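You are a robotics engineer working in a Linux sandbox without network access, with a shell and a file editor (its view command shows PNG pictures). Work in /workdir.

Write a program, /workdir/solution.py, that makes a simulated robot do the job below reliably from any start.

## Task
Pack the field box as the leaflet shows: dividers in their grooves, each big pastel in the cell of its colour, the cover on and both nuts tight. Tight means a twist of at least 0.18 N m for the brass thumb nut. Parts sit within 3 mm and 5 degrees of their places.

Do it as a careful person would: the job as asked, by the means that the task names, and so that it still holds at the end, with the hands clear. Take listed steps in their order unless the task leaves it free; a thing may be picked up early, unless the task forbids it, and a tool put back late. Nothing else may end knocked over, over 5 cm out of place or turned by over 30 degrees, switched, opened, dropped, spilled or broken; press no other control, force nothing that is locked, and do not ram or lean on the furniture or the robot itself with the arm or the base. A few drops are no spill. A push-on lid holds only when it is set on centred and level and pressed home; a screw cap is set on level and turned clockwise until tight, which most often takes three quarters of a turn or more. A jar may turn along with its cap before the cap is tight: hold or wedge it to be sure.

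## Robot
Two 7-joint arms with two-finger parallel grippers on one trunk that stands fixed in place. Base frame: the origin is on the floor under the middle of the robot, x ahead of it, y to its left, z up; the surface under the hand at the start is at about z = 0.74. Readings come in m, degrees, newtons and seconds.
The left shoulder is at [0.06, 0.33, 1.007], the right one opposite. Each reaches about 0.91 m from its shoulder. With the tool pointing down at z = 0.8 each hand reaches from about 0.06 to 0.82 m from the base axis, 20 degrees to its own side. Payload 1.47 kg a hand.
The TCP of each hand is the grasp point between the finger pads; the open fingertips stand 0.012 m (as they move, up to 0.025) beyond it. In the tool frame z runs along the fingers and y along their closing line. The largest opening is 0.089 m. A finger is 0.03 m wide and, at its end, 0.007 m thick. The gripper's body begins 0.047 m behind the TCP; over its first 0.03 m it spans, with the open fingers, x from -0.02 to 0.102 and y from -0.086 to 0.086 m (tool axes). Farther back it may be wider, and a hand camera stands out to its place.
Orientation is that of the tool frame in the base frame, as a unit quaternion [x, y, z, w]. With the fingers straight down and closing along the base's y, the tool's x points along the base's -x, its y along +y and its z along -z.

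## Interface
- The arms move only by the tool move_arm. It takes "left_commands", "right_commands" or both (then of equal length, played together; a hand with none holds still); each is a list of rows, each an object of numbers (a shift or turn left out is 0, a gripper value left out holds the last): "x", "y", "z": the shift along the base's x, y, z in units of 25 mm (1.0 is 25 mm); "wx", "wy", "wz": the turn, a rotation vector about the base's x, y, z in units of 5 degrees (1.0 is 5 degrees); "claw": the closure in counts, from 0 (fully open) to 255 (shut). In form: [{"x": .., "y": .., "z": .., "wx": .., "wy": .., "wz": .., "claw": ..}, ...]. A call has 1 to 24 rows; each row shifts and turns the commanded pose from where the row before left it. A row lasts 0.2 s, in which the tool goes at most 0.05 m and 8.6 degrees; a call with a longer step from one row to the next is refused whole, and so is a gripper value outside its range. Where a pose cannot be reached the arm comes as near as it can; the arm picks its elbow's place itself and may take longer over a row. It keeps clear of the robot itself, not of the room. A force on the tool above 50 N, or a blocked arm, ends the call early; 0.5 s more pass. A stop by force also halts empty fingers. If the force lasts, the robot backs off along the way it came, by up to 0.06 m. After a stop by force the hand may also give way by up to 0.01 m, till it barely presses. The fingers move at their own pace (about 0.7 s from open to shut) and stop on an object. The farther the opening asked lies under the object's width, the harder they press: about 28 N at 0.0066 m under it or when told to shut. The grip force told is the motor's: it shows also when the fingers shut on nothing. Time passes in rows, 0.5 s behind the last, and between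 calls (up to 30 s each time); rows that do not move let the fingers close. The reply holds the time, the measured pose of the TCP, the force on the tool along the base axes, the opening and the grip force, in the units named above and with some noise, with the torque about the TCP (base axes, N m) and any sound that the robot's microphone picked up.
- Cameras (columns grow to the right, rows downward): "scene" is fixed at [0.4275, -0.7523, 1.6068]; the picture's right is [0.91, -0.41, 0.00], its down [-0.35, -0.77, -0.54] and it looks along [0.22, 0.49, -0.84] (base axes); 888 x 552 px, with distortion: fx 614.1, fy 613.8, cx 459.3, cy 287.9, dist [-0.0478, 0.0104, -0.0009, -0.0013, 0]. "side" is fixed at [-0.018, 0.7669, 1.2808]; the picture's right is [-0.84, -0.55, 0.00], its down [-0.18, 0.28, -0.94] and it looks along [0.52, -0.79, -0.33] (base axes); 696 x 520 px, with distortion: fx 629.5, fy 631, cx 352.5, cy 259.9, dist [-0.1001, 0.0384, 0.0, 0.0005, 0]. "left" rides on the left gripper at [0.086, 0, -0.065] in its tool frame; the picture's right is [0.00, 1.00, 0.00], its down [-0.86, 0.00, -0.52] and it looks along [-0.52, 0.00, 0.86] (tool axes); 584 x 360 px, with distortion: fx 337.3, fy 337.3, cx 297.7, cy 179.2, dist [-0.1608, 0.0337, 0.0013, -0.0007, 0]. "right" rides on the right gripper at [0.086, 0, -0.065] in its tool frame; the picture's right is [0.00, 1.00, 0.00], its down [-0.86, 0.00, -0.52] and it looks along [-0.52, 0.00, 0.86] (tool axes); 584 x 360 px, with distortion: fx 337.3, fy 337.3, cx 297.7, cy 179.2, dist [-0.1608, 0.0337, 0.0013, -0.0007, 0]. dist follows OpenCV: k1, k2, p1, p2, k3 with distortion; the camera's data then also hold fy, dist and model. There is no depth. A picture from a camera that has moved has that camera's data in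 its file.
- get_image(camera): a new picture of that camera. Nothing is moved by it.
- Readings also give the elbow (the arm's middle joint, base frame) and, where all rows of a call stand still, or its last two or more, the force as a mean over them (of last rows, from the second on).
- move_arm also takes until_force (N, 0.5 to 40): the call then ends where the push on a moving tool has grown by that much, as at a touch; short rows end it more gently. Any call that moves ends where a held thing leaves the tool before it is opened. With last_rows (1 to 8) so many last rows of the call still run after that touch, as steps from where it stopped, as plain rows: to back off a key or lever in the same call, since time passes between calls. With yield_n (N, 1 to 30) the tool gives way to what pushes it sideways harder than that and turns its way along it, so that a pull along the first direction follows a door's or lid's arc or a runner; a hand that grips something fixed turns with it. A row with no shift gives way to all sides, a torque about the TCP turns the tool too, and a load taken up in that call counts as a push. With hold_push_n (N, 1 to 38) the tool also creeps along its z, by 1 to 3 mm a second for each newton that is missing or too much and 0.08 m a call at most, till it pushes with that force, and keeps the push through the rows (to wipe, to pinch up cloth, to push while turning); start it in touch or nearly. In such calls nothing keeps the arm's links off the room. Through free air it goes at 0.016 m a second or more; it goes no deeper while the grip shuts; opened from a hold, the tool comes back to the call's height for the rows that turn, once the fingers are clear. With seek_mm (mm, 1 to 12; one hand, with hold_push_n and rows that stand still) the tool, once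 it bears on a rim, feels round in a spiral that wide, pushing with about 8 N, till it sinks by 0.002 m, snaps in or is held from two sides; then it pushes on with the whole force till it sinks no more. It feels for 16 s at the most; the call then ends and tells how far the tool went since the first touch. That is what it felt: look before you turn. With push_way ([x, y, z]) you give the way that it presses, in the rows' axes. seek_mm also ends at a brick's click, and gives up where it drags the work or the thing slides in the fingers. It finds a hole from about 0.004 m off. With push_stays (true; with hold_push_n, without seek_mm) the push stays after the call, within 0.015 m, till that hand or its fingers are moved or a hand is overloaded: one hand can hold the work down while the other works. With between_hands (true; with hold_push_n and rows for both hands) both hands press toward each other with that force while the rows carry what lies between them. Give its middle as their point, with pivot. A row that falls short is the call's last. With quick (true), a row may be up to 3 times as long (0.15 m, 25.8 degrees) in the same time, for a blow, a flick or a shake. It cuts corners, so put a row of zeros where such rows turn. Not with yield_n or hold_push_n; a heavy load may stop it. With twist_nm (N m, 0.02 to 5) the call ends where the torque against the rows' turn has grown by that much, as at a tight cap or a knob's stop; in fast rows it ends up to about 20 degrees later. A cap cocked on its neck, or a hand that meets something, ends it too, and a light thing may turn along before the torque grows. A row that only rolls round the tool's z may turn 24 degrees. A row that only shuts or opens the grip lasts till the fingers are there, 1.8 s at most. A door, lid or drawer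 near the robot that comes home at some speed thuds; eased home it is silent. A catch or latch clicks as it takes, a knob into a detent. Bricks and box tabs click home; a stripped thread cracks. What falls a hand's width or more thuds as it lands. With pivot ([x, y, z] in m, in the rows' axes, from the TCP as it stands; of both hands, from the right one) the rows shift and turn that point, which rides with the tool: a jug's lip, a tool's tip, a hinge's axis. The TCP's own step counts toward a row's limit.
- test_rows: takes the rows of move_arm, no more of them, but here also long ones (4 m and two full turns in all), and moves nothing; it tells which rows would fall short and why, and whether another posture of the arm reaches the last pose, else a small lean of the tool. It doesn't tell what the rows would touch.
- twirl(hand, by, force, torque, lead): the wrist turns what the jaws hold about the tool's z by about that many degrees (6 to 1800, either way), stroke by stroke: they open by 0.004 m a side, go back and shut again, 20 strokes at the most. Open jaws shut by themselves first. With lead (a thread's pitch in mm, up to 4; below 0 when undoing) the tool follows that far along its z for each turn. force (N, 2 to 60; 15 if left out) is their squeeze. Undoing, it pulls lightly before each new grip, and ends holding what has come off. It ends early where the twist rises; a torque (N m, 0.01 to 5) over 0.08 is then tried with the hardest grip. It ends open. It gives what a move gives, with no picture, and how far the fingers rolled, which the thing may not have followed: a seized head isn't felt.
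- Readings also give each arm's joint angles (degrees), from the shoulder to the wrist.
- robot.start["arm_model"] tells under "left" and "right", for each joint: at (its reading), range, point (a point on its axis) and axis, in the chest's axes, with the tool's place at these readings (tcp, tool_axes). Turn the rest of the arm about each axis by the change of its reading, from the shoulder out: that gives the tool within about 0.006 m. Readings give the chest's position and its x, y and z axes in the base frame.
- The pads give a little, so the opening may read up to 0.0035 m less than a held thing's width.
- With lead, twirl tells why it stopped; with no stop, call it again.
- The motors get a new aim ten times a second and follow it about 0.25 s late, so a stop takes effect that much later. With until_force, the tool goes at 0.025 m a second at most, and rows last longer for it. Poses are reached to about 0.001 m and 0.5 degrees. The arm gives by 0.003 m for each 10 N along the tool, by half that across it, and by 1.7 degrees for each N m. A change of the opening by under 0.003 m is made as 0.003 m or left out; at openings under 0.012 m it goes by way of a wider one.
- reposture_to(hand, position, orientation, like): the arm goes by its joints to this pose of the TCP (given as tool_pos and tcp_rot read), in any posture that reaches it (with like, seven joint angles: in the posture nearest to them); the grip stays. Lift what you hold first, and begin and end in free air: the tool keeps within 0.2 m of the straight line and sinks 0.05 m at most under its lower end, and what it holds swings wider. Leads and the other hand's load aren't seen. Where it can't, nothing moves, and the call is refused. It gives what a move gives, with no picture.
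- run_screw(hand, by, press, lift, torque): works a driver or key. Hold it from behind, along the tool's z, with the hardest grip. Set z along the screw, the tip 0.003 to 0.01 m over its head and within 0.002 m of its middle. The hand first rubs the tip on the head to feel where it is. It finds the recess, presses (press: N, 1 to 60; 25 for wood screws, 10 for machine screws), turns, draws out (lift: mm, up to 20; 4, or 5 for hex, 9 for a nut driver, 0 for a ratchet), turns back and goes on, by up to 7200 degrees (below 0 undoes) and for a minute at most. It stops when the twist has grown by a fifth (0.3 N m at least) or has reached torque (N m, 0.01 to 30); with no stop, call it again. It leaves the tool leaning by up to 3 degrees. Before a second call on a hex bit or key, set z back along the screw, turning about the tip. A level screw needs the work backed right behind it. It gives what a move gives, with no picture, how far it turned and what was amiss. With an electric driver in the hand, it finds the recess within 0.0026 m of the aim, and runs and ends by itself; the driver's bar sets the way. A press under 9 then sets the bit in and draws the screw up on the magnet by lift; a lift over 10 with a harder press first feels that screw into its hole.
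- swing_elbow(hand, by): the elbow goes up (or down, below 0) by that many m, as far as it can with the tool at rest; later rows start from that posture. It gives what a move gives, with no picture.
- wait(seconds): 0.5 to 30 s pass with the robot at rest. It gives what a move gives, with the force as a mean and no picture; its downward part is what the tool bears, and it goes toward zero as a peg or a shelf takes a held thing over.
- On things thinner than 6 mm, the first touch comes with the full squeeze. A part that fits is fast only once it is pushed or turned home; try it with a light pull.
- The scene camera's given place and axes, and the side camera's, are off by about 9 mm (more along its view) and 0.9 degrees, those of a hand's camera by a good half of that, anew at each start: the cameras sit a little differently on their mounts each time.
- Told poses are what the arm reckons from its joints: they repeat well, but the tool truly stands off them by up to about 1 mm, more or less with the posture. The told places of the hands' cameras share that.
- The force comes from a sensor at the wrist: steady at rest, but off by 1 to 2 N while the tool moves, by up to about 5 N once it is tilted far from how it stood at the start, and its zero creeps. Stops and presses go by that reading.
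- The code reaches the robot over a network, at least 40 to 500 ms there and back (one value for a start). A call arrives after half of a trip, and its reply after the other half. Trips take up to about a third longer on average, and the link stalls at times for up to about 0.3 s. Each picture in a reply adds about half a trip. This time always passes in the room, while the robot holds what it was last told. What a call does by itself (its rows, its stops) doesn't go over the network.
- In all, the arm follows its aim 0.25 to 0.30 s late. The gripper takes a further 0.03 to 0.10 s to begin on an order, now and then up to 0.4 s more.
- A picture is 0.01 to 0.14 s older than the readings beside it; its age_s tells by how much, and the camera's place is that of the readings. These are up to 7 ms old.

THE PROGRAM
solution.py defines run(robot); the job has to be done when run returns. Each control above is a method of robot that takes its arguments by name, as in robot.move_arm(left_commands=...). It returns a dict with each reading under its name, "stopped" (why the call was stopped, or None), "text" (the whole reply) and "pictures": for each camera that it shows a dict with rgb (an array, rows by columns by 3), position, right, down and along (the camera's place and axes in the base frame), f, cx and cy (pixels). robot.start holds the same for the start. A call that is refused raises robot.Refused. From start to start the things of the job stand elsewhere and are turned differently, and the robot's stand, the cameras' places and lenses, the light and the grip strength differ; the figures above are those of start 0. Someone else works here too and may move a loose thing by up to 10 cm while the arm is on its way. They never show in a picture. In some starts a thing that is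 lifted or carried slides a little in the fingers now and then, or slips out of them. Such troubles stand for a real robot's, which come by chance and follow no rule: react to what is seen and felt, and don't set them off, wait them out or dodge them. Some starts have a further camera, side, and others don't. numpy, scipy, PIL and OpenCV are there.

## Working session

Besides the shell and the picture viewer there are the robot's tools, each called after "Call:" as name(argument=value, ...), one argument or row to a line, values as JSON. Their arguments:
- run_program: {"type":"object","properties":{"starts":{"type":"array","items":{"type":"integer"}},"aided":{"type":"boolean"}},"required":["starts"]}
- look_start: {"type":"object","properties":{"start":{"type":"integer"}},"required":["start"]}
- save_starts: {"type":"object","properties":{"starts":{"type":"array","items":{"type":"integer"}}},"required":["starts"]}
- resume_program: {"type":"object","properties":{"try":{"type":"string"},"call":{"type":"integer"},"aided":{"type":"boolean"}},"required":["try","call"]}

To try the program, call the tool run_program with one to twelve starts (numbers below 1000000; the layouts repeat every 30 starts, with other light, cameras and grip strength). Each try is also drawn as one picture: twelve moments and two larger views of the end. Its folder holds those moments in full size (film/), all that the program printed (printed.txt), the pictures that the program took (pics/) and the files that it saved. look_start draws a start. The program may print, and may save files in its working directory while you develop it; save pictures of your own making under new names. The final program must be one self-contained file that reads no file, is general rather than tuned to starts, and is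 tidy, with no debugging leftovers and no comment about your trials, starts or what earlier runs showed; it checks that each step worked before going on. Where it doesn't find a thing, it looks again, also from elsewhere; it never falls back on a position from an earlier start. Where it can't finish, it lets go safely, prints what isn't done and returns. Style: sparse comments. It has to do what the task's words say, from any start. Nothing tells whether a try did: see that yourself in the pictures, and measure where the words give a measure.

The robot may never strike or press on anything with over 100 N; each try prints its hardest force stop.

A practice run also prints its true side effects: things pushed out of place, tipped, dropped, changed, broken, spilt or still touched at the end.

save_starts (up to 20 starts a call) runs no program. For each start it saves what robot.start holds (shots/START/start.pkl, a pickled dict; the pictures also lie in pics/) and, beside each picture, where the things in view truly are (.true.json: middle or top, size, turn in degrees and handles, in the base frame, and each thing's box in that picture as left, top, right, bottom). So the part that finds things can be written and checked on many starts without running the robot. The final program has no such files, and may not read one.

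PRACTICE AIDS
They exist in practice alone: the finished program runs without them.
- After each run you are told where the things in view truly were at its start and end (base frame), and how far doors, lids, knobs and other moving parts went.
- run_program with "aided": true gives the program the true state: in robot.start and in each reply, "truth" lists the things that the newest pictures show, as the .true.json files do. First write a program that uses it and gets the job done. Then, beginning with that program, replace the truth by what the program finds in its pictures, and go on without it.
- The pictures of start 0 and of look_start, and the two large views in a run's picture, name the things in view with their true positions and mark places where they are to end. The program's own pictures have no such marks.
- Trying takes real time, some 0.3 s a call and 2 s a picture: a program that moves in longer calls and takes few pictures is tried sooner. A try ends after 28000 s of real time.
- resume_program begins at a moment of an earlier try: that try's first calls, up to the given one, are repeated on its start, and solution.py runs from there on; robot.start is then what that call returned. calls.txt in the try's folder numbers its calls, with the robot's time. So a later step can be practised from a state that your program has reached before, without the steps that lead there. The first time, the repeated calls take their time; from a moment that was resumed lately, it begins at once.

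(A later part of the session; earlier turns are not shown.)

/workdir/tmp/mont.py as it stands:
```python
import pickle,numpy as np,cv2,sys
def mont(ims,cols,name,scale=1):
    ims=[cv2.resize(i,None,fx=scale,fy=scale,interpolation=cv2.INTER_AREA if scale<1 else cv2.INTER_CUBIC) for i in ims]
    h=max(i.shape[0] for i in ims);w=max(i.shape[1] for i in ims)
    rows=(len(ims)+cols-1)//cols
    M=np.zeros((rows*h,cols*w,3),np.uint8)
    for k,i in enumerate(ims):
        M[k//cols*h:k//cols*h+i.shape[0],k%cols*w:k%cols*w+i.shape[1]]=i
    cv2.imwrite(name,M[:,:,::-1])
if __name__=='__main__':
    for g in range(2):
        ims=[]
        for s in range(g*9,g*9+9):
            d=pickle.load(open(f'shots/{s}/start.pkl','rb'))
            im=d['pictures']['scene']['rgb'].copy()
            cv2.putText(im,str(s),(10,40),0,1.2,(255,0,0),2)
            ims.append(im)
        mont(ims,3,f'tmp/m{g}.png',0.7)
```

View /workdir/tmp/a.png

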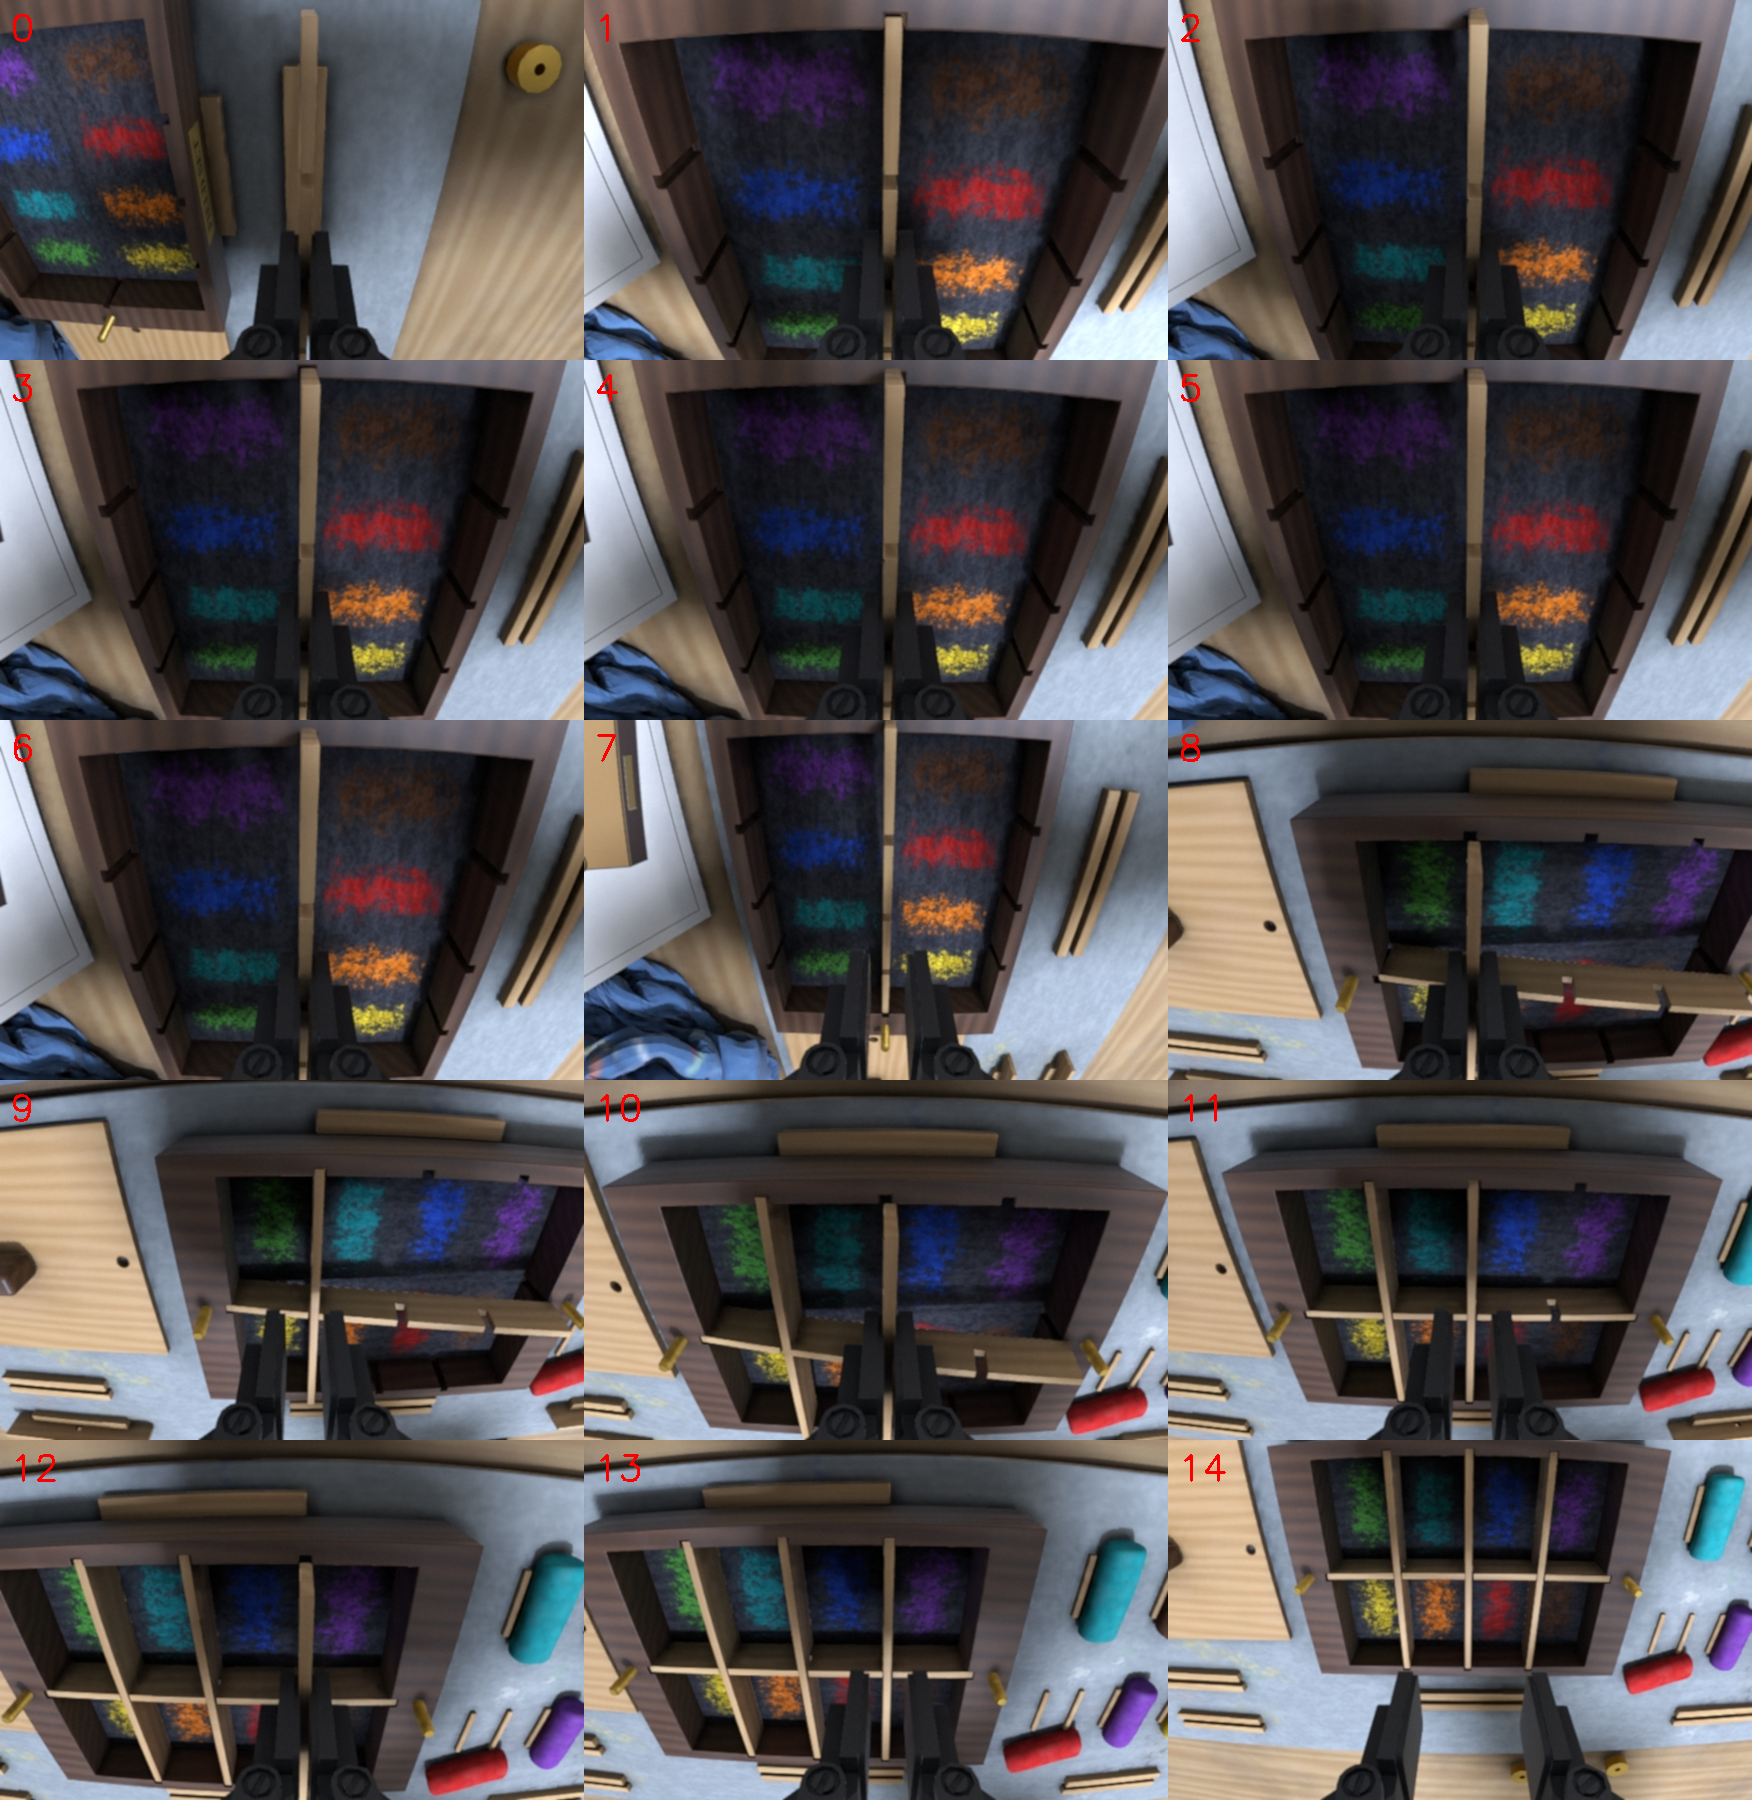

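View /workdir/tmp/b.png

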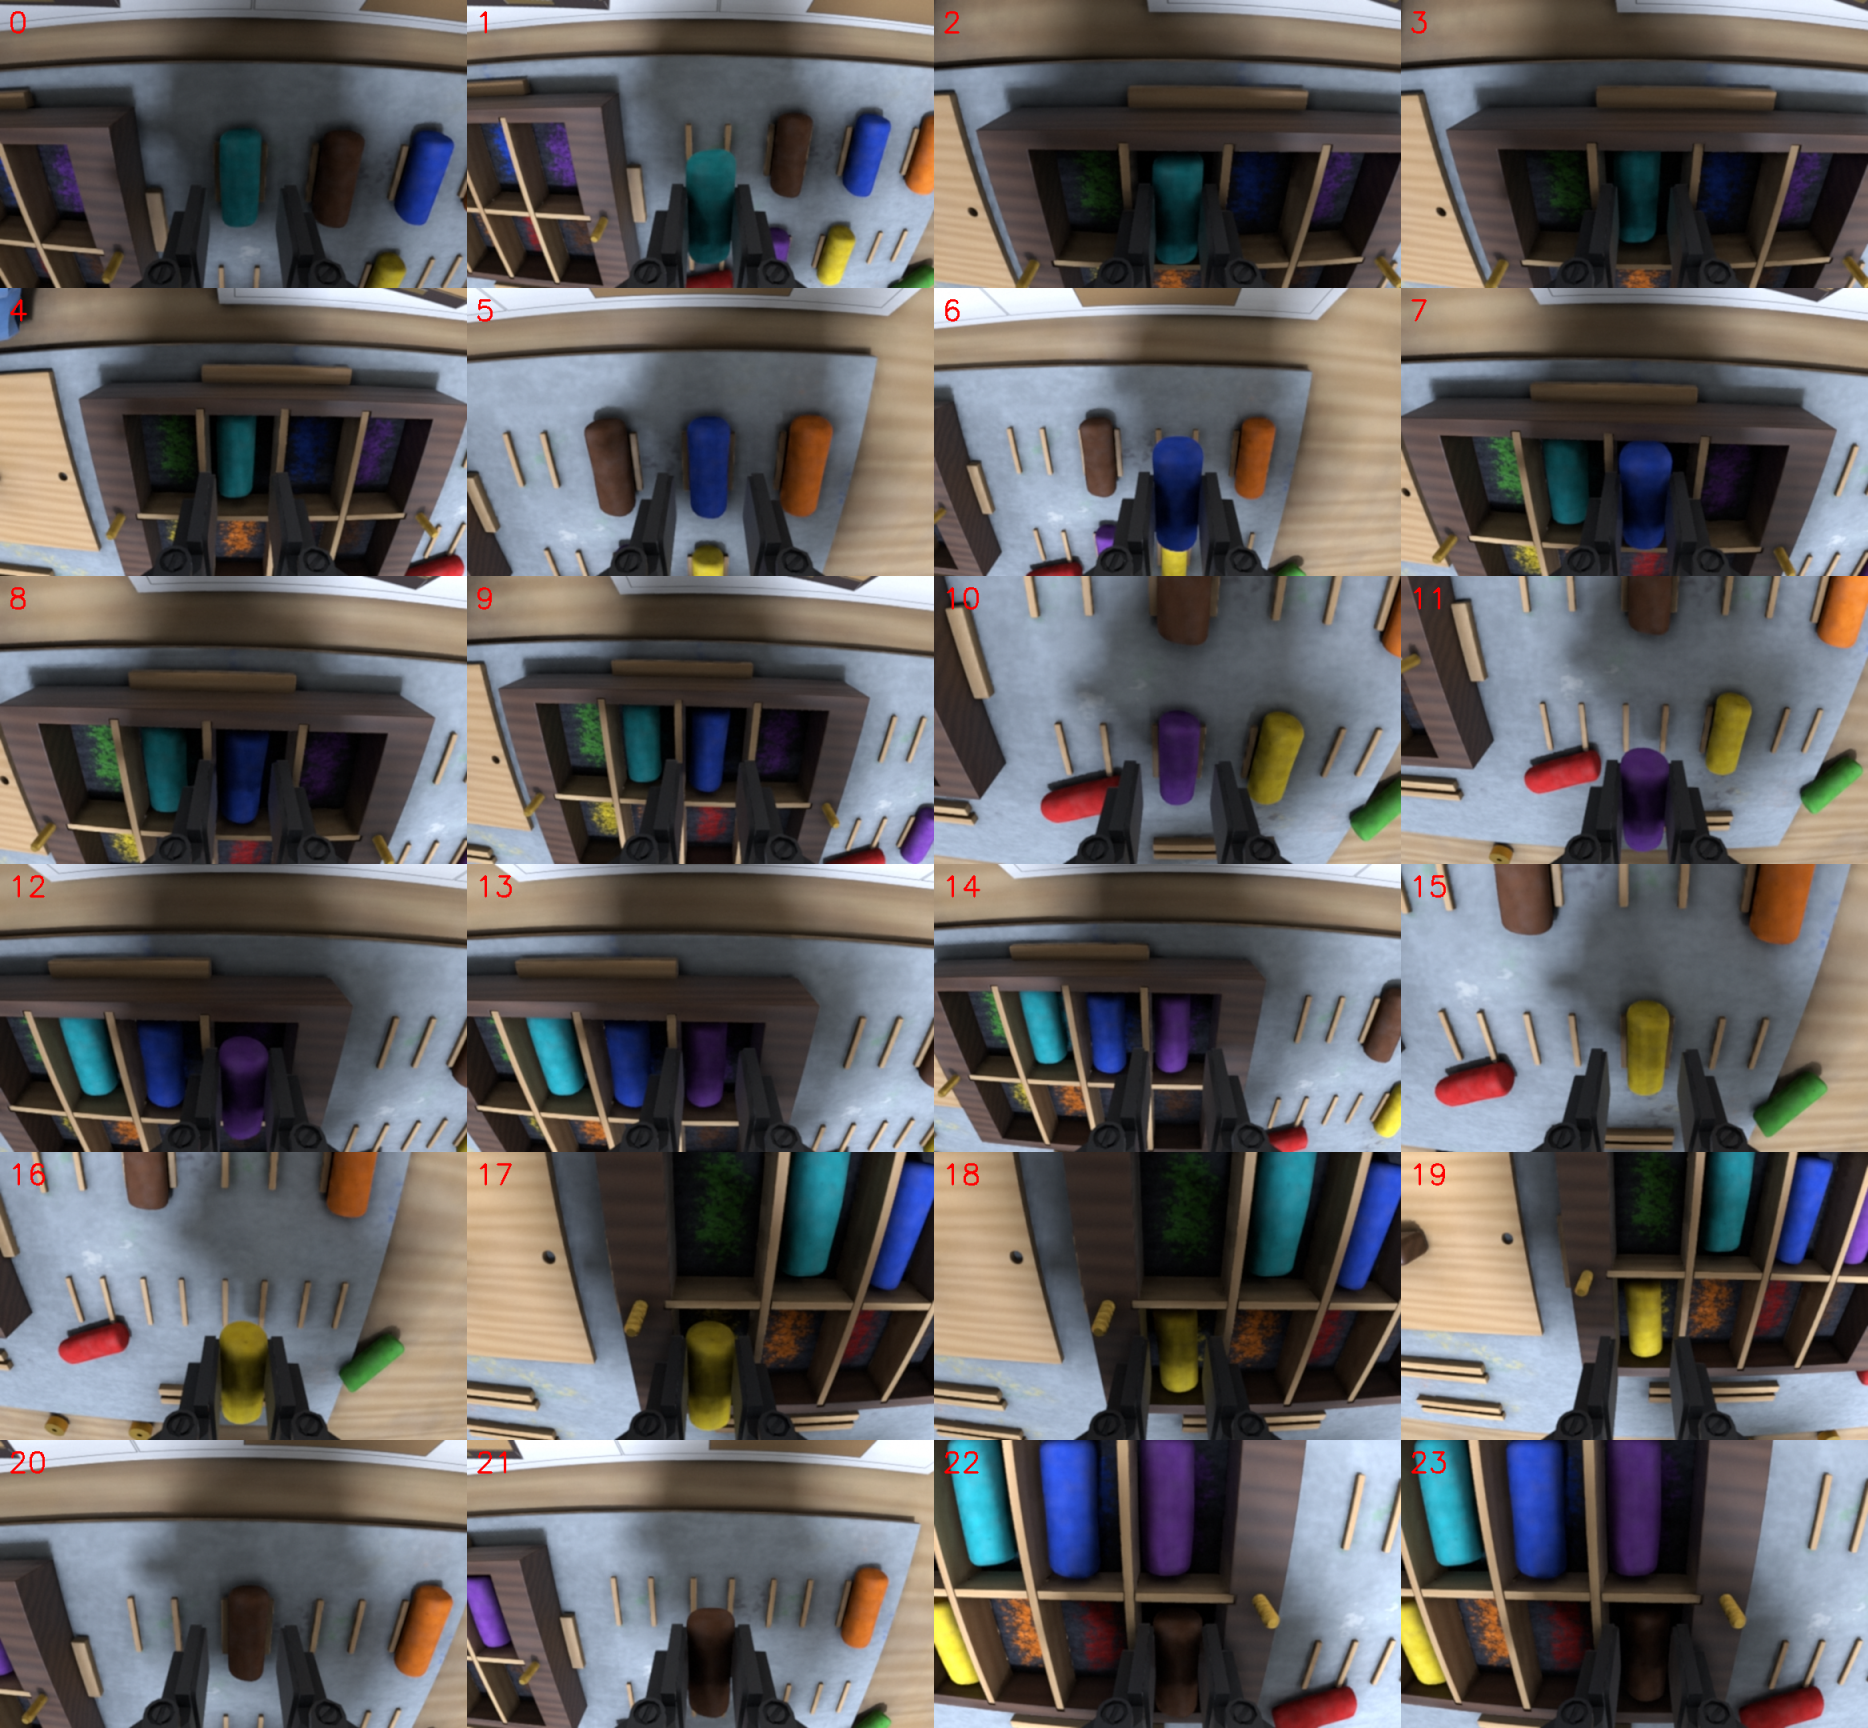

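View /workdir/tmp/m0.png

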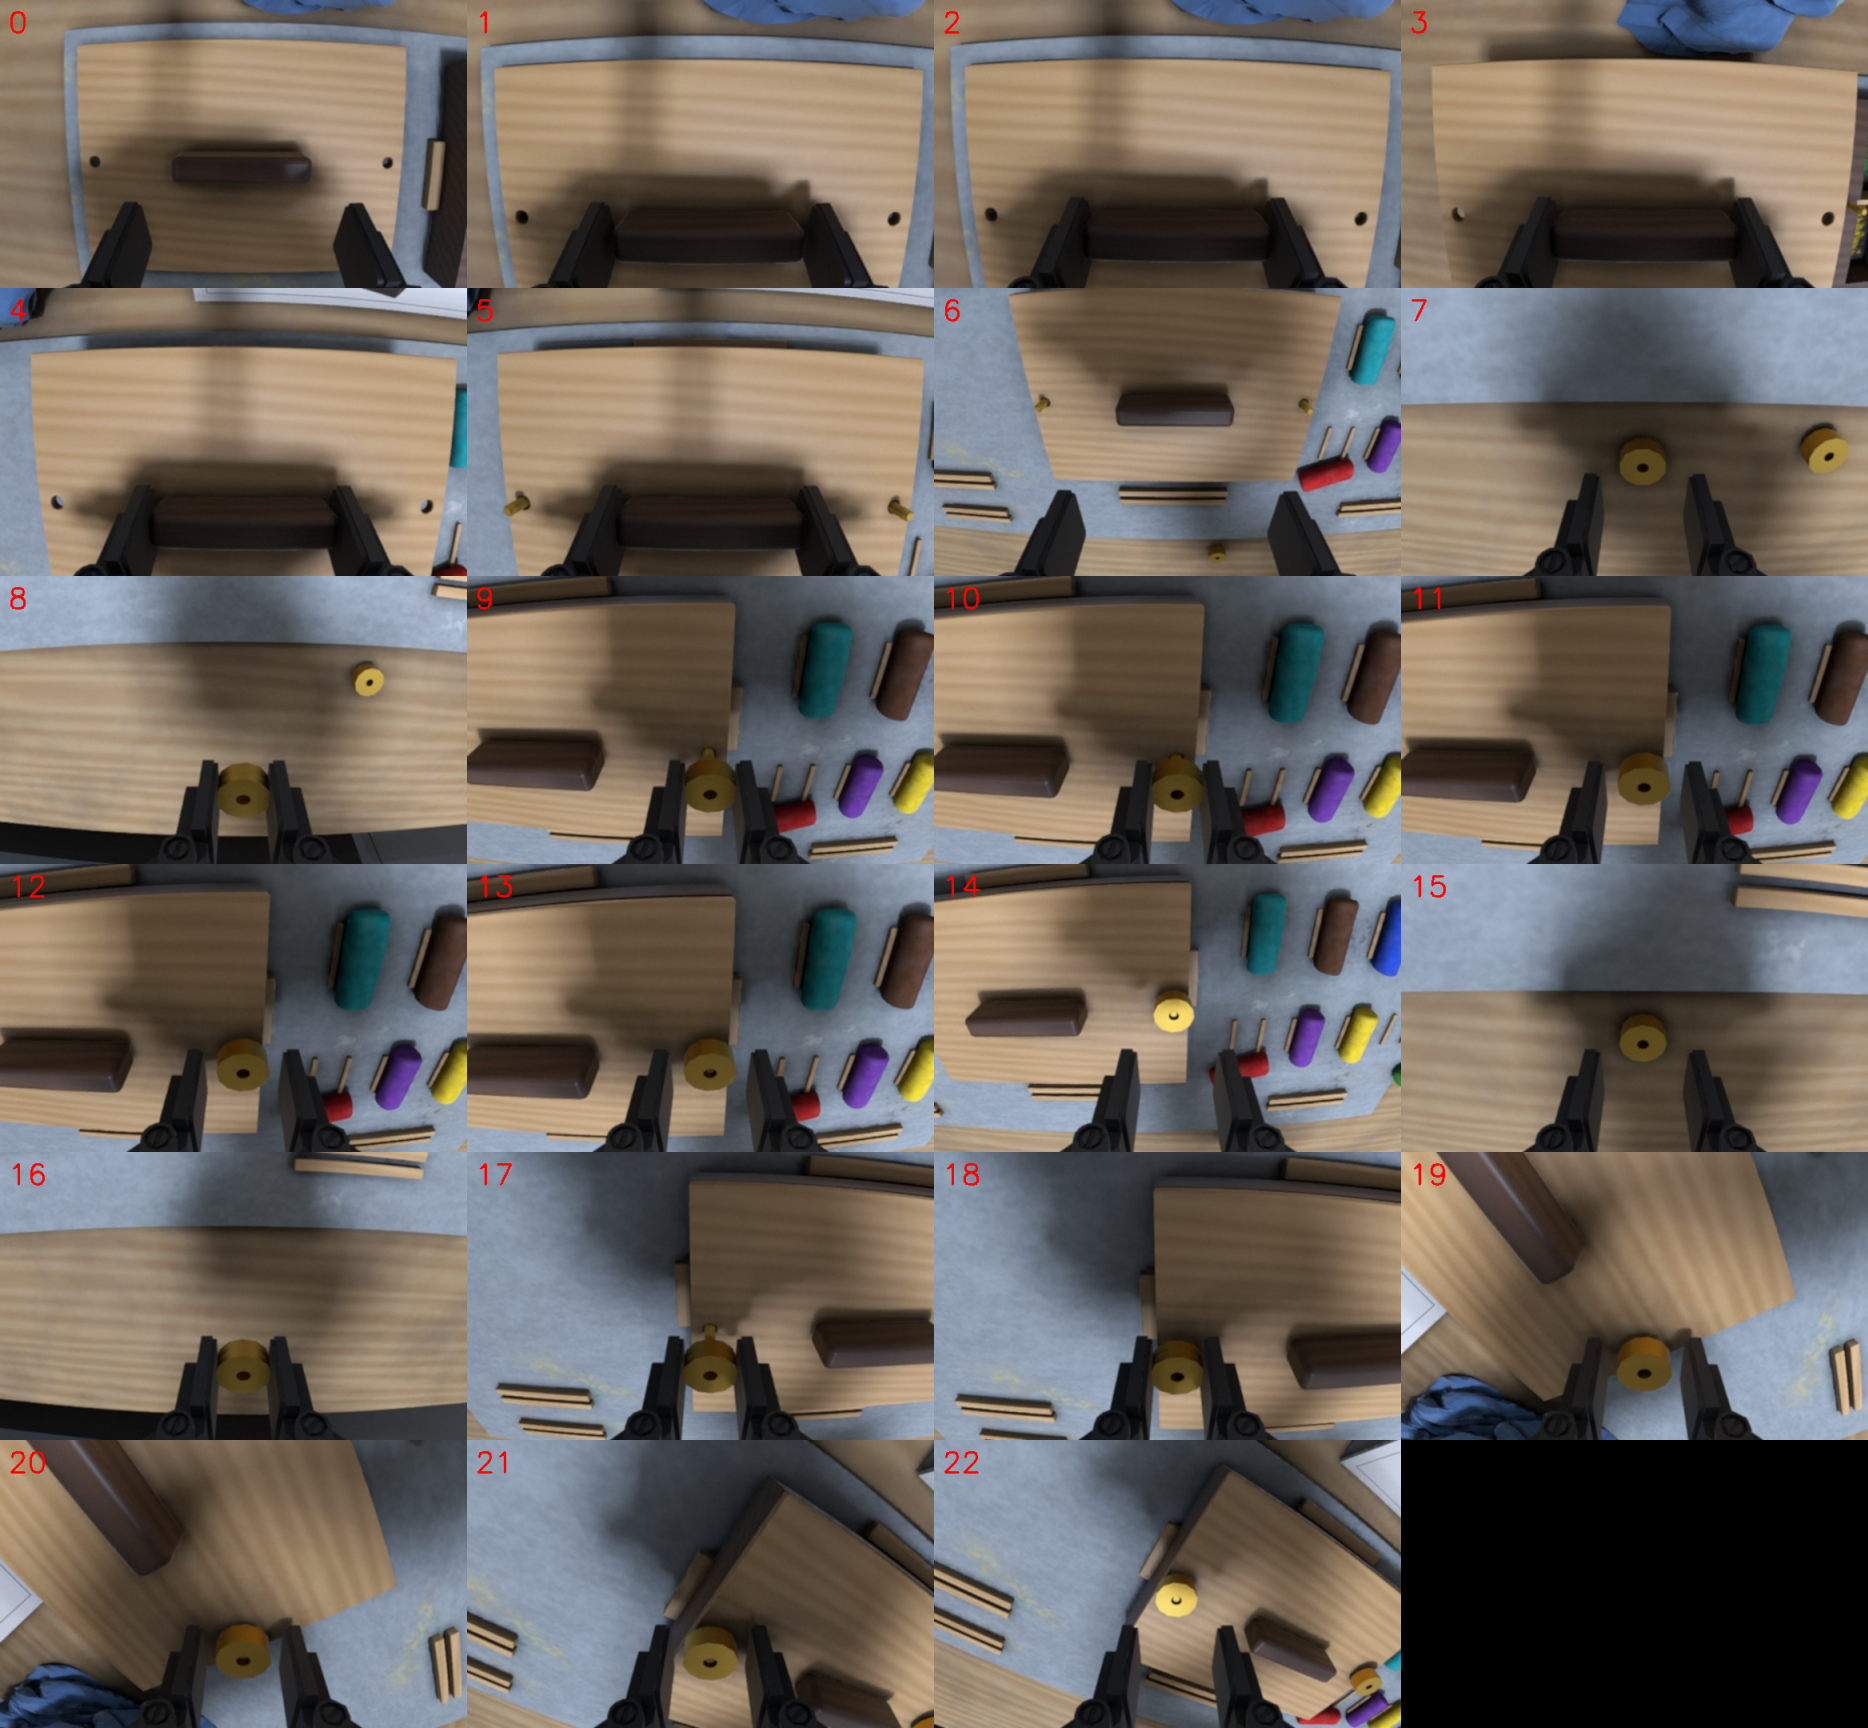

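```bash
cd /workdir; sed -n '/^def run/,$p' runs/007_start0/solution.py; cut -c1-220 runs/007_start0/log.txt; ls runs/009_start0/pics | head -5; cat runs/009_start0/pics/$(ls runs/009_start0/pics | grep json | head -1); cut -c1-400 runs/009_start0/log.txt
```

```text
def run(robot):
    a=A(robot);a.begin()
    a.go([.598,-.2,.83],ori(90),w=.02)
    zg=.776-.014+.025
    a.sync();a.exact([.598,-.2,zg]);a.grip(0,'grip');zg=a.pose()[0][2]
    a.dz(.02,step=.005);a.dz(.04);a.shot()
    zr=zg+.0336
    a.go([.731,-.2,zr+.02])
    for dx,dy,yaw in [(1,1.5,0),(-1.2,-1,0),(0,2,0),(.5,0,.5),(0,1,-.8),(0,0,0)]:
        a.sync();a.exact([.731+dx/1e3,-.2+dy/1e3,zr+.004],ori(90+yaw));a.show('at %s %s %s'%(dx,dy,yaw))
        a.dz(-.009,step=.0008,until_force=2.,tag='    in')
        if a.last['stopped']:LOG(a.last['time_s']);seek(a)
        a.shot()
        if dx==dy==0:break
        a.go([a.p[0],a.p[1],zr+.004],step=.004)
    a.dz(-.026,step=.001,until_force=5.,tag='    home');a.grip(.014,'open');a.dz(.05);a.shot()
    for (x,y),yy in zip([(.613,.06),(.555,.06),(.568,-.46)],(-.156,-.2,-.244)):
        a.go([a.p[0],a.p[1],.86]);a.sync();a.go([x,y-.02,.86],ori(90),w=.02);a.sync();a.exact([x,y-.02,.80]);a.exact([x,y-.02,.787]);a.grip(0,'grip');pg=a.pose()[0];zr=pg[2]+.0336
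        a.dz(.02,step=.005);a.dz(.06)
        a.go([.731+y-pg[1],yy,zr+.03],ori(180));a.sync();a.exact([.731+y-pg[1],yy,zr+.004],ori(180));a.shot();a.show('at')
        a.dz(-.009,step=.0008,until_force=2.,tag='    in')
        if a.last['stopped']:seek(a)
        a.go([a.p[0],a.p[1],zr-.028],step=.001,until_force=4.,tag='    home')
        if a.p[2]>zr-.022:seek(a)
        a.grip(.014,'open');a.dz(.05);a.shot()
    a.go([.72,-.2,.90],ori(180),w=.04);a.shot()
home [ 550.6 -249.9  980.6] e [0. 0. 0.] [0. 0. 0.] F [0.0, 0.1, 0.2] [-0.01, -0.01, -0.01] w 0.0887 0.0  []
[7.0, 4.9, 2.3, 108.8, -0.2, 66.6, 9.3]
grip [ 598.2 -199.5  786.7] e [-0.4  0.5 -0.6] [ 0.1 -0.2 -0.4] F [0.5, -0.3, -0.2] [0.05, 0.08, -0.01] w 0.0041 25.8  []
at 1 1.5 0 [ 732.2 -198.6  823.9] e [ 0.6 -0.2 -0.2] [ 0.1 -0.2  0.2] F [-0.1, 0.4, 0.0] [-0.05, -0.01, 0.01] w 0.0041 25.9  []
    in [ 731.5 -198.5  820.6] e [-0.1 -0.1  5.5] [ 0.1 -0.2  0.2] F [-0.1, 0.0, -0.1] [-0.01, 0.0, -0.02] w 0.0041 25.8 6 (right hand): the force on the tool changed by as much as was asked; the  ["stopped in row 6 (righ
26.3
    seek [ 730.8 -198.8  794.7] e [ -0.7  -0.3 -25.9] [ 0.2  0.  -0.2] F [0.3, 0.2, 1.0] [-0.05, -0.03, -0.01] w 0.0041 25.8 2 (right hand): it sank and bears again, or is held from two sides; the com ['the right tool we
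        31.4 stopped in row 2 (right hand): it sank and bears again, or is held from two sides; the commanded pose is now the measured one
at -1.2 -1 0 [ 728.6 -200.8  823.5] e [-1.  -0.  -0.5] [ 0.2 -0.2  0. ] F [0.3, 0.1, -0.5] [-0.02, 0.05, 0.0] w 0.0041 25.8  []
    in [ 729.  -200.8  820.3] e [-0.6 -0.   5.3] [ 0.1 -0.2  0. ] F [-0.5, 0.2, 0.2] [-0.07, -0.07, 0.0] w 0.0041 26.1 6 (right hand): the force on the tool changed by as much as was asked; the  ["stopped in row 6 (right
41.8
    seek [ 730.1 -199.2  807.5] e [  1.1   1.6 -12.8] [-4.3 -0.4 -0.2] F [0.8, 0.0, 1.3] [0.03, 0.01, 0.0] w 0.0041 25.6 2 (right hand): it sank and bears again, or is held from two sides; the com ['the right tool went s
        46.8 stopped in row 2 (right hand): it sank and bears again, or is held from two sides; the commanded pose is now the measured one
at 0 2 0 [ 731.  -197.9  824.6] e [0.3 0.  0.6] [-0.2  0.  -0.2] F [-0.7, 0.3, -0.1] [-0.04, -0.1, 0.0] w 0.0041 26.1  []
    in [ 731.2 -197.9  814.5] e [ 0.5  0.  -0.5] [-0.2  0.1 -0.2] F [-0.3, 0.0, 0.5] [0.0, -0.05, 0.0] w 0.0041 26.3  []
at 0.5 0 0.5 [ 731.4 -200.   824.7] e [-0.1 -0.2  0.7] [ 0.2 -0.1 -0.1] F [-0.2, 0.2, -0.2] [-0.03, -0.02, -0.01] w 0.0041 25.8  []
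    in [ 731.8 -199.7  814.6] e [ 0.3  0.1 -0.4] [ 0.2 -0.1 -0.1] F [0.2, -0.3, 0.0] [0.05, 0.03, 0.0] w 0.0041 25.8  []
at 0 1 -0.8 [ 731.2 -198.8  824.7] e [0.  0.1 0.8] [-0.2  0.1  0.3] F [-0.7, -0.4, 0.5] [0.02, 0.07, 0.09] w 0.0041 25.6  []
    in [ 731.3 -199.   814.6] e [ 0.1 -0.1 -0.3] [-0.1  0.1  0.3] F [-0.8, 0.0, 0.7] [0.02, 0.05, 0.09] w 0.0041 25.6  []
at 0 0 0 [ 730.8 -200.   824. ] e [ 0.2  0.2 -0.8] [ 0.3 -0.2 -0.2] F [0.4, -0.1, -0.2] [0.02, 0.05, 0.01] w 0.0041 25.9  []
    in [ 731.1 -200.2  814.7] e [ 0.5 -0.  -1.1] [ 0.2 -0.1 -0.2] F [-0.5, -0.5, 0.2] [0.08, -0.08, 0.0] w 0.0041 26.6  []
    home [ 731.1 -200.2  812.9] e [ 0.5 -0.  23.1] [-0.  -0.2 -0.2] F [0.0, -0.3, 0.6] [-0.02, -0.06, 0.03] w 0.0041 25.4 6 (right hand): the force on the tool changed by as much as was asked; the  ["stopped in row 6 (ri
open [ 731.  -200.1  812.8] e [-0.1  0.1 -0.1] [0. 0. 0.] F [-0.4, -0.4, 0.4] [0.08, -0.05, 0.0] w 0.0139 0.0  []
grip [612.7  40.5 787.9] e [-0.7  0.5  0.3] [0.3 0.3 0.4] F [0.4, -0.3, 0.3] [0.05, -0.04, -0.04] w 0.0041 26.0  []
at [ 750.6 -155.9  826.7] e [0.1 0.1 1.2] [ 0.3 -0.  -0.2] F [-0.1, -0.2, -0.2] [0.04, -0.02, 0.0] w 0.0041 26.2  []
    in [ 750.9 -155.   819.4] e [0.4 1.  2.9] [ 0.3  0.1 -0.1] F [0.3, 0.6, -0.3] [0.03, 0.05, 0.04] w 0.0041 26.0 11 (right hand): the force on the tool changed by as much as was asked; the ["stopped in row 11 (right ha
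    seek [ 750.5 -156.7  804.3] e [ -0.4  -1.7 -15.1] [ 0.1  1.  -0.2] F [0.7, 0.5, 0.9] [-0.03, 0.02, 0.12] w 0.0041 25.9 2 (right hand): it sank and bears again, or is held from two sides; the com ['the right tool went
        126.1 stopped in row 2 (right hand): it sank and bears again, or is held from two sides; the commanded pose is now the measured one
    home [ 750.4 -156.7  804.2] e [-0.1  0.  10.7] [-0.1 -0.1  0. ] F [0.9, 0.5, 0.8] [-0.05, 0.02, 0.14] w 0.0041 26.0 5 (right hand): the force on the tool changed by as much as was asked; the  ["stopped in row 5 (righ
    seek [ 750.3 -154.   800.7] e [-0.1  2.7 -3.5] [-1.5  0.2  0.1] F [1.2, -7.6, 6.6] [-0.17, 0.09, 0.2] w 0.0041 25.7  ['the right tool went since the first touch: [-0.0002, 0.0025, -0.0035]']
        145.2 None
open [ 750.3 -154.2  799.9] e [ 0.  -0.2 -0.8] [ 0.7  0.2 -0. ] F [-0.2, 0.1, 0.3] [-0.01, -0.03, 0.0] w 0.0139 0.1  []
go [ 746.9 -147.6  844.2] e [-3.4  6.4 -6.5] [ 0.7  0.2 -0. ] F [-0.2, -0.2, 0.0] [0.04, -0.02, -0.01] w 0.0139 0.2  []
go [ 746.7 -147.6  853.8] e [-3.6  6.4 -6.2] [ 0.7  0.2 -0. ] F [0.1, -0.3, 0.3] [0.06, 0.0, -0.01] w 0.0139 0.1  []
grip [555.1  40.1 786.6] e [0.2 0.3 0.6] [-0.1  0.1  0.2] F [0.0, 0.3, 0.3] [-0.04, -0.01, 0.0] w 0.0041 26.2  []
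at [ 750.2 -200.1  824. ] e [0.3 0.1 0.1] [ 0.2 -0.1  0. ] F [0.3, -0.1, 0.3] [0.01, 0.04, 0.0] w 0.0041 25.7  []
    in [ 750.5 -199.3  819.2] e [0.6 0.9 4.3] [ 0.3 -0.1 -0.1] F [-0.6, 0.1, 0.8] [0.1, -0.07, -0.03] w 0.0041 25.9 10 (right hand): the force on the tool changed by as much as was asked; the ["stopped in row 10 (right h
    seek [ 751.3 -199.3  794.6] e [  0.8   0.  -24.6] [-0.3  0.1  0.3] F [-0.3, -0.2, 1.0] [0.02, -0.02, 0.0] w 0.0041 26.0 2 (right hand): it sank and bears again, or is held from two sides; the com ['the right tool wen
        181.7 stopped in row 2 (right hand): it sank and bears again, or is held from two sides; the commanded pose is now the measured one
    home [ 751.3 -199.2  794.6] e [0.  0.1 2.4] [0. 0. 0.] F [-0.6, -0.2, 0.8] [0.0, -0.05, -0.01] w 0.0041 25.9 3 (right hand): the force on the tool changed by as much as was asked; the  ["stopped in row 3 (right hand)
open [ 751.3 -199.2  794.6] e [0. 0. 0.] [0. 0. 0.] F [0.1, -0.4, 0.4] [0.07, 0.01, 0.0] w 0.0139 0.1  []
grip [ 568.6 -480.1  787.3] e [ 0.2 -0.1  0.4] [-0.1  0.4  0.1] F [-0.7, 0.2, 0.5] [-0.05, -0.03, 0.0] w 0.0041 25.7  []
at [ 751.2 -243.9  826.4] e [0.1 0.1 1.5] [-0.1  0.   0.1] F [0.0, -0.3, 0.0] [0.05, 0.01, 0.0] w 0.0041 25.7  []
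    in [ 751.1 -243.6  815.7] e [ 0.   0.4 -0.2] [-0.1  0.   0.1] F [-0.2, -0.4, 0.3] [0.06, -0.03, 0.0] w 0.0041 25.9  []
    home [ 750.9 -243.6  795.4] e [-0.2  0.4  2.5] [-0.1  0.   0. ] F [-0.1, 0.2, 0.5] [0.01, 0.04, -0.03] w 0.0041 25.5 24 (right hand): the force on the tool changed by as much as was asked; the ["stopped in row 24 (ri
open [ 751.  -243.5  795.3] e [ 0.1  0.1 -0.1] [0. 0. 0.] F [0.0, 0.2, 0.0] [-0.03, 0.0, -0.01] w 0.0139 0.1  []
172_right.json
172_right.png
180_right.json
180_right.png
182_right.json
{"position": [0.7678, 0.0544, 0.9167], "right": [-0.0008, -1.0, -0.0031], "down": [-0.9941, 0.0004, 0.1083], "along": [-0.1083, 0.0031, -0.9941], "f": 337.3, "cx": 297.7, "cy": 179.2, "fy": 337.3, "dist": [-0.1608, 0.0337, 0.0013, -0.0007, 0], "model": "radial", "age_s": 0.025}hover [717.   54.9 822.6] e [-0.6  0.7 -0. ] [0.2 0.  0. ] F [-0.3, -0.4, 0.3] [0.06, -0.03, 0.02] w 0.0887 0.1  []
grip [738.4  55.  777.6] e [-0.5  1.   0.8] [0.2 0.  0.3] F [-1.8, -1.2, 3.6] [-0.12, 0.13, -0.15] w 0.0801 27.7  []
[34.2, 64.3, -3.9, 56.7, -15.5, 38.8, 43.2]
lift [738.1  54.9 797.4] e [-0.8  0.9  0.6] [0.1 0.  0.4] F [-0.2, -0.1, -1.1] [0.03, 0.0, -0.01] w 0.0801 27.2  []
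over [ 728.2 -199.7  835.4] e [-0.3  0.3 -0.1] [0.1 0.  0. ] F [0.0, 0.1, -1.3] [0.0, 0.01, -0.01] w 0.0801 28.1  []
    in [ 728.2 -199.9  811.3] e [-0.3  0.1  1.8] [0.1 0.  0. ] F [-0.6, 0.4, 1.3] [0.22, 0.05, 0.08] w 0.0801 27.6 3 (right hand): the force on the tool changed by as much as was asked; the  []
open [ 728.3 -200.   811.3] e [ 0.1 -0.1  0. ] [0. 0. 0.] F [-0.5, 0.3, 0.4] [-0.03, -0.04, -0.02] w 0.0887 0.1  []
grip [ 474.6 -263.   767.8] e [-0.4  0.  -0.2] [ 0.   0.1 -0. ] F [-0.2, 0.4, 0.6] [-0.03, -0.04, 0.0] w 0.024 27.3  []
over [ 730.4 -300.   838.3] e [-0.2 -0.  -0.5] [0. 0. 0.] F [-0.3, 0.4, 0.0] [-0.06, -0.06, 0.0] w 0.024 27.8  []
    in [ 730.  -299.5  833.3] e [-0.6  0.5 14.5] [-0.   0.1 -0. ] F [0.1, 0.3, -0.4] [-0.03, 0.01, -0.01] w 0.024 27.5 8 (right hand): the force on the tool changed by as much as was asked; the  []
twirl [ 730.7 -299.4  831.7] e [ 0.7  0.1 -1.6] [-0.2 -0.3 -0.5] F [-0.2, 0.3, 0.4] [-0.02, -0.03, 0.0] w 0.0372 0.1  ['fingers rolled: 720.0', 'strokes: 6']
339.6 None
twirl [ 729.3 -299.4  829.9] e [-0.7  0.1 -3.4] [-0.8  0.1 -0.6] F [-0.3, 0.1, 0.5] [0.01, -0.03, 0.0] w 0.0364 0.1  ['fingers rolled: 720.0', 'strokes: 6']
389.9 None
twirl [ 730.  -298.9  828.6] e [ 0.   0.6 -4.7] [-1.6  0.5 -1.1] F [0.2, 0.1, 0.0] [0.0, 0.02, -0.02] w 0.0372 0.1  ['fingers rolled: 720.0', 'strokes: 6']
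439.8 None
grip [ 482.2 -373.2  768.5] e [ 0.5 -0.3  0.8] [0. 0. 0.] F [0.1, -0.4, 0.3] [0.1, 0.0, -0.02] w 0.0252 25.4  []
over [ 731.2 -100.3  839.1] e [-0.6  0.3 -1.4] [-0.   0.   0.1] F [0.0, 0.2, -0.6] [0.0, 0.0, -0.02] w 0.0252 25.8  []
    in [ 731.5 -100.5  825.4] e [-0.3  0.1  4.9] [0. 0. 0.] F [0.4, -0.1, 0.4] [0.04, 0.01, -0.03] w 0.0245 22.8 18 (right hand): the force on the tool changed by as much as was asked; the []
turn [ 730.2 -101.3  825.2] e [-1.3 -0.8 -0.2] [  -0.    -0.2 -120.3] F [-3.2, -2.0, 2.2] [0.09, 0.14, 0.0] w 0.024 23.1  []
twirl [730.8 -99.9 823.7] e [ 0.6  1.4 -1.5] [-0.  -0.  -0.2] F [0.0, -0.3, 0.2] [0.08, -0.01, -0.02] w 0.0372 0.0  ['fingers rolled: 720.0', 'strokes: 5']
521.3 None
twirl [730.4 -99.7 821.9] e [ 0.2  1.6 -3.3] [ 0.5 -0.1 -0.4] F [0.2, -0.3, 0.4] [0.08, 0.01, -0.03] w 0.0372 0.1  ['fingers rolled: 720.0', 'strokes: 5']
571.5 None
twirl [730.4 -99.3 820.4] e [ 0.2  2.  -4.8] [1.000e+00 1.000e-01 1.492e+02] F [0.0, -0.1, 0.1] [0.04, 0.0, -0.03] w 0.0364 0.0 e wrist rose to the torque asked for ['fingers rolled: 619.0', 'strokes: 6']
628.3 the twist at the wrist rose to the torque asked for
```

```bash
cd /workdir; python - <<'E'
import pickle,sys,numpy as np
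sys.path.insert(0,'tmp')
from mont import mont
import cv2
ims=[]
for s in range(30):
    d=pickle.load(open(f'shots/{s}/start.pkl','rb'))
    ims.append(cv2.putText(d['pictures']['right']['rgb'].copy(),str(s),(10,40),0,1.2,(255,0,0),2))
mont(ims,5,'tmp/a.png',.62)
print(d['arm_model']['right']); print({k:v for k,v in d['pictures']['right'].items() if k!='rgb'})
E
```

```text
{'at': [-61.59, -39.93, 43.23, 128.96, 26.31, 83.18, 150.84], 'range': [[-175.0, 175.0], [-116.0, 118.0], [-175.0, 175.0], [-3.0, 181.0], [-175.0, 175.0], [-95.0, 178.0], [-175.0, 175.0]], 'point': [[0.06, -0.33, 0.0], [0.06, -0.33, 0.0], [-0.0295, -0.1646, 0.2247], [0.0161, -0.1733, 0.2492], [0.337, -0.313, 0.2777], [0.337, -0.313, 0.2777], [0.4034, -0.35, 0.1807]], 'axis': [[0.0, 0.0, 1.0], [0.8796, 0.4758, 0.0], [-0.3054, 0.5645, 0.7668], [0.391, 0.8086, -0.4396], [0.8672, -0.4837, -0.1185], [0.4872, 0.8733, 0.0005], [0.0004, 0.0003, -1.0]], 'slides': [False, False, False, False, False, False, False], 'tcp': [0.4035, -0.3499, 0.0309], 'tool_axes': [[-1.0, 0.0, -0.0004], [0.0, 1.0, 0.0003], [0.0004, 0.0003, -1.0]]}
{'position': array([ 0.3173, -0.3499,  1.1014]), 'right': array([-9.e-04,  1.e+00, -1.e-04]), 'down': array([8.555e-01, 8.000e-04, 5.178e-01]), 'along': array([ 5.178e-01,  4.000e-04, -8.555e-01]), 'f': 337.3, 'cx': 297.7, 'cy': 179.2, 'fy': 337.3, 'dist': array([-0.1608,  0.0337,  0.0013, -0.0007,  0.    ]), 'model': 'radial', 'age_s': 0.054}
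```

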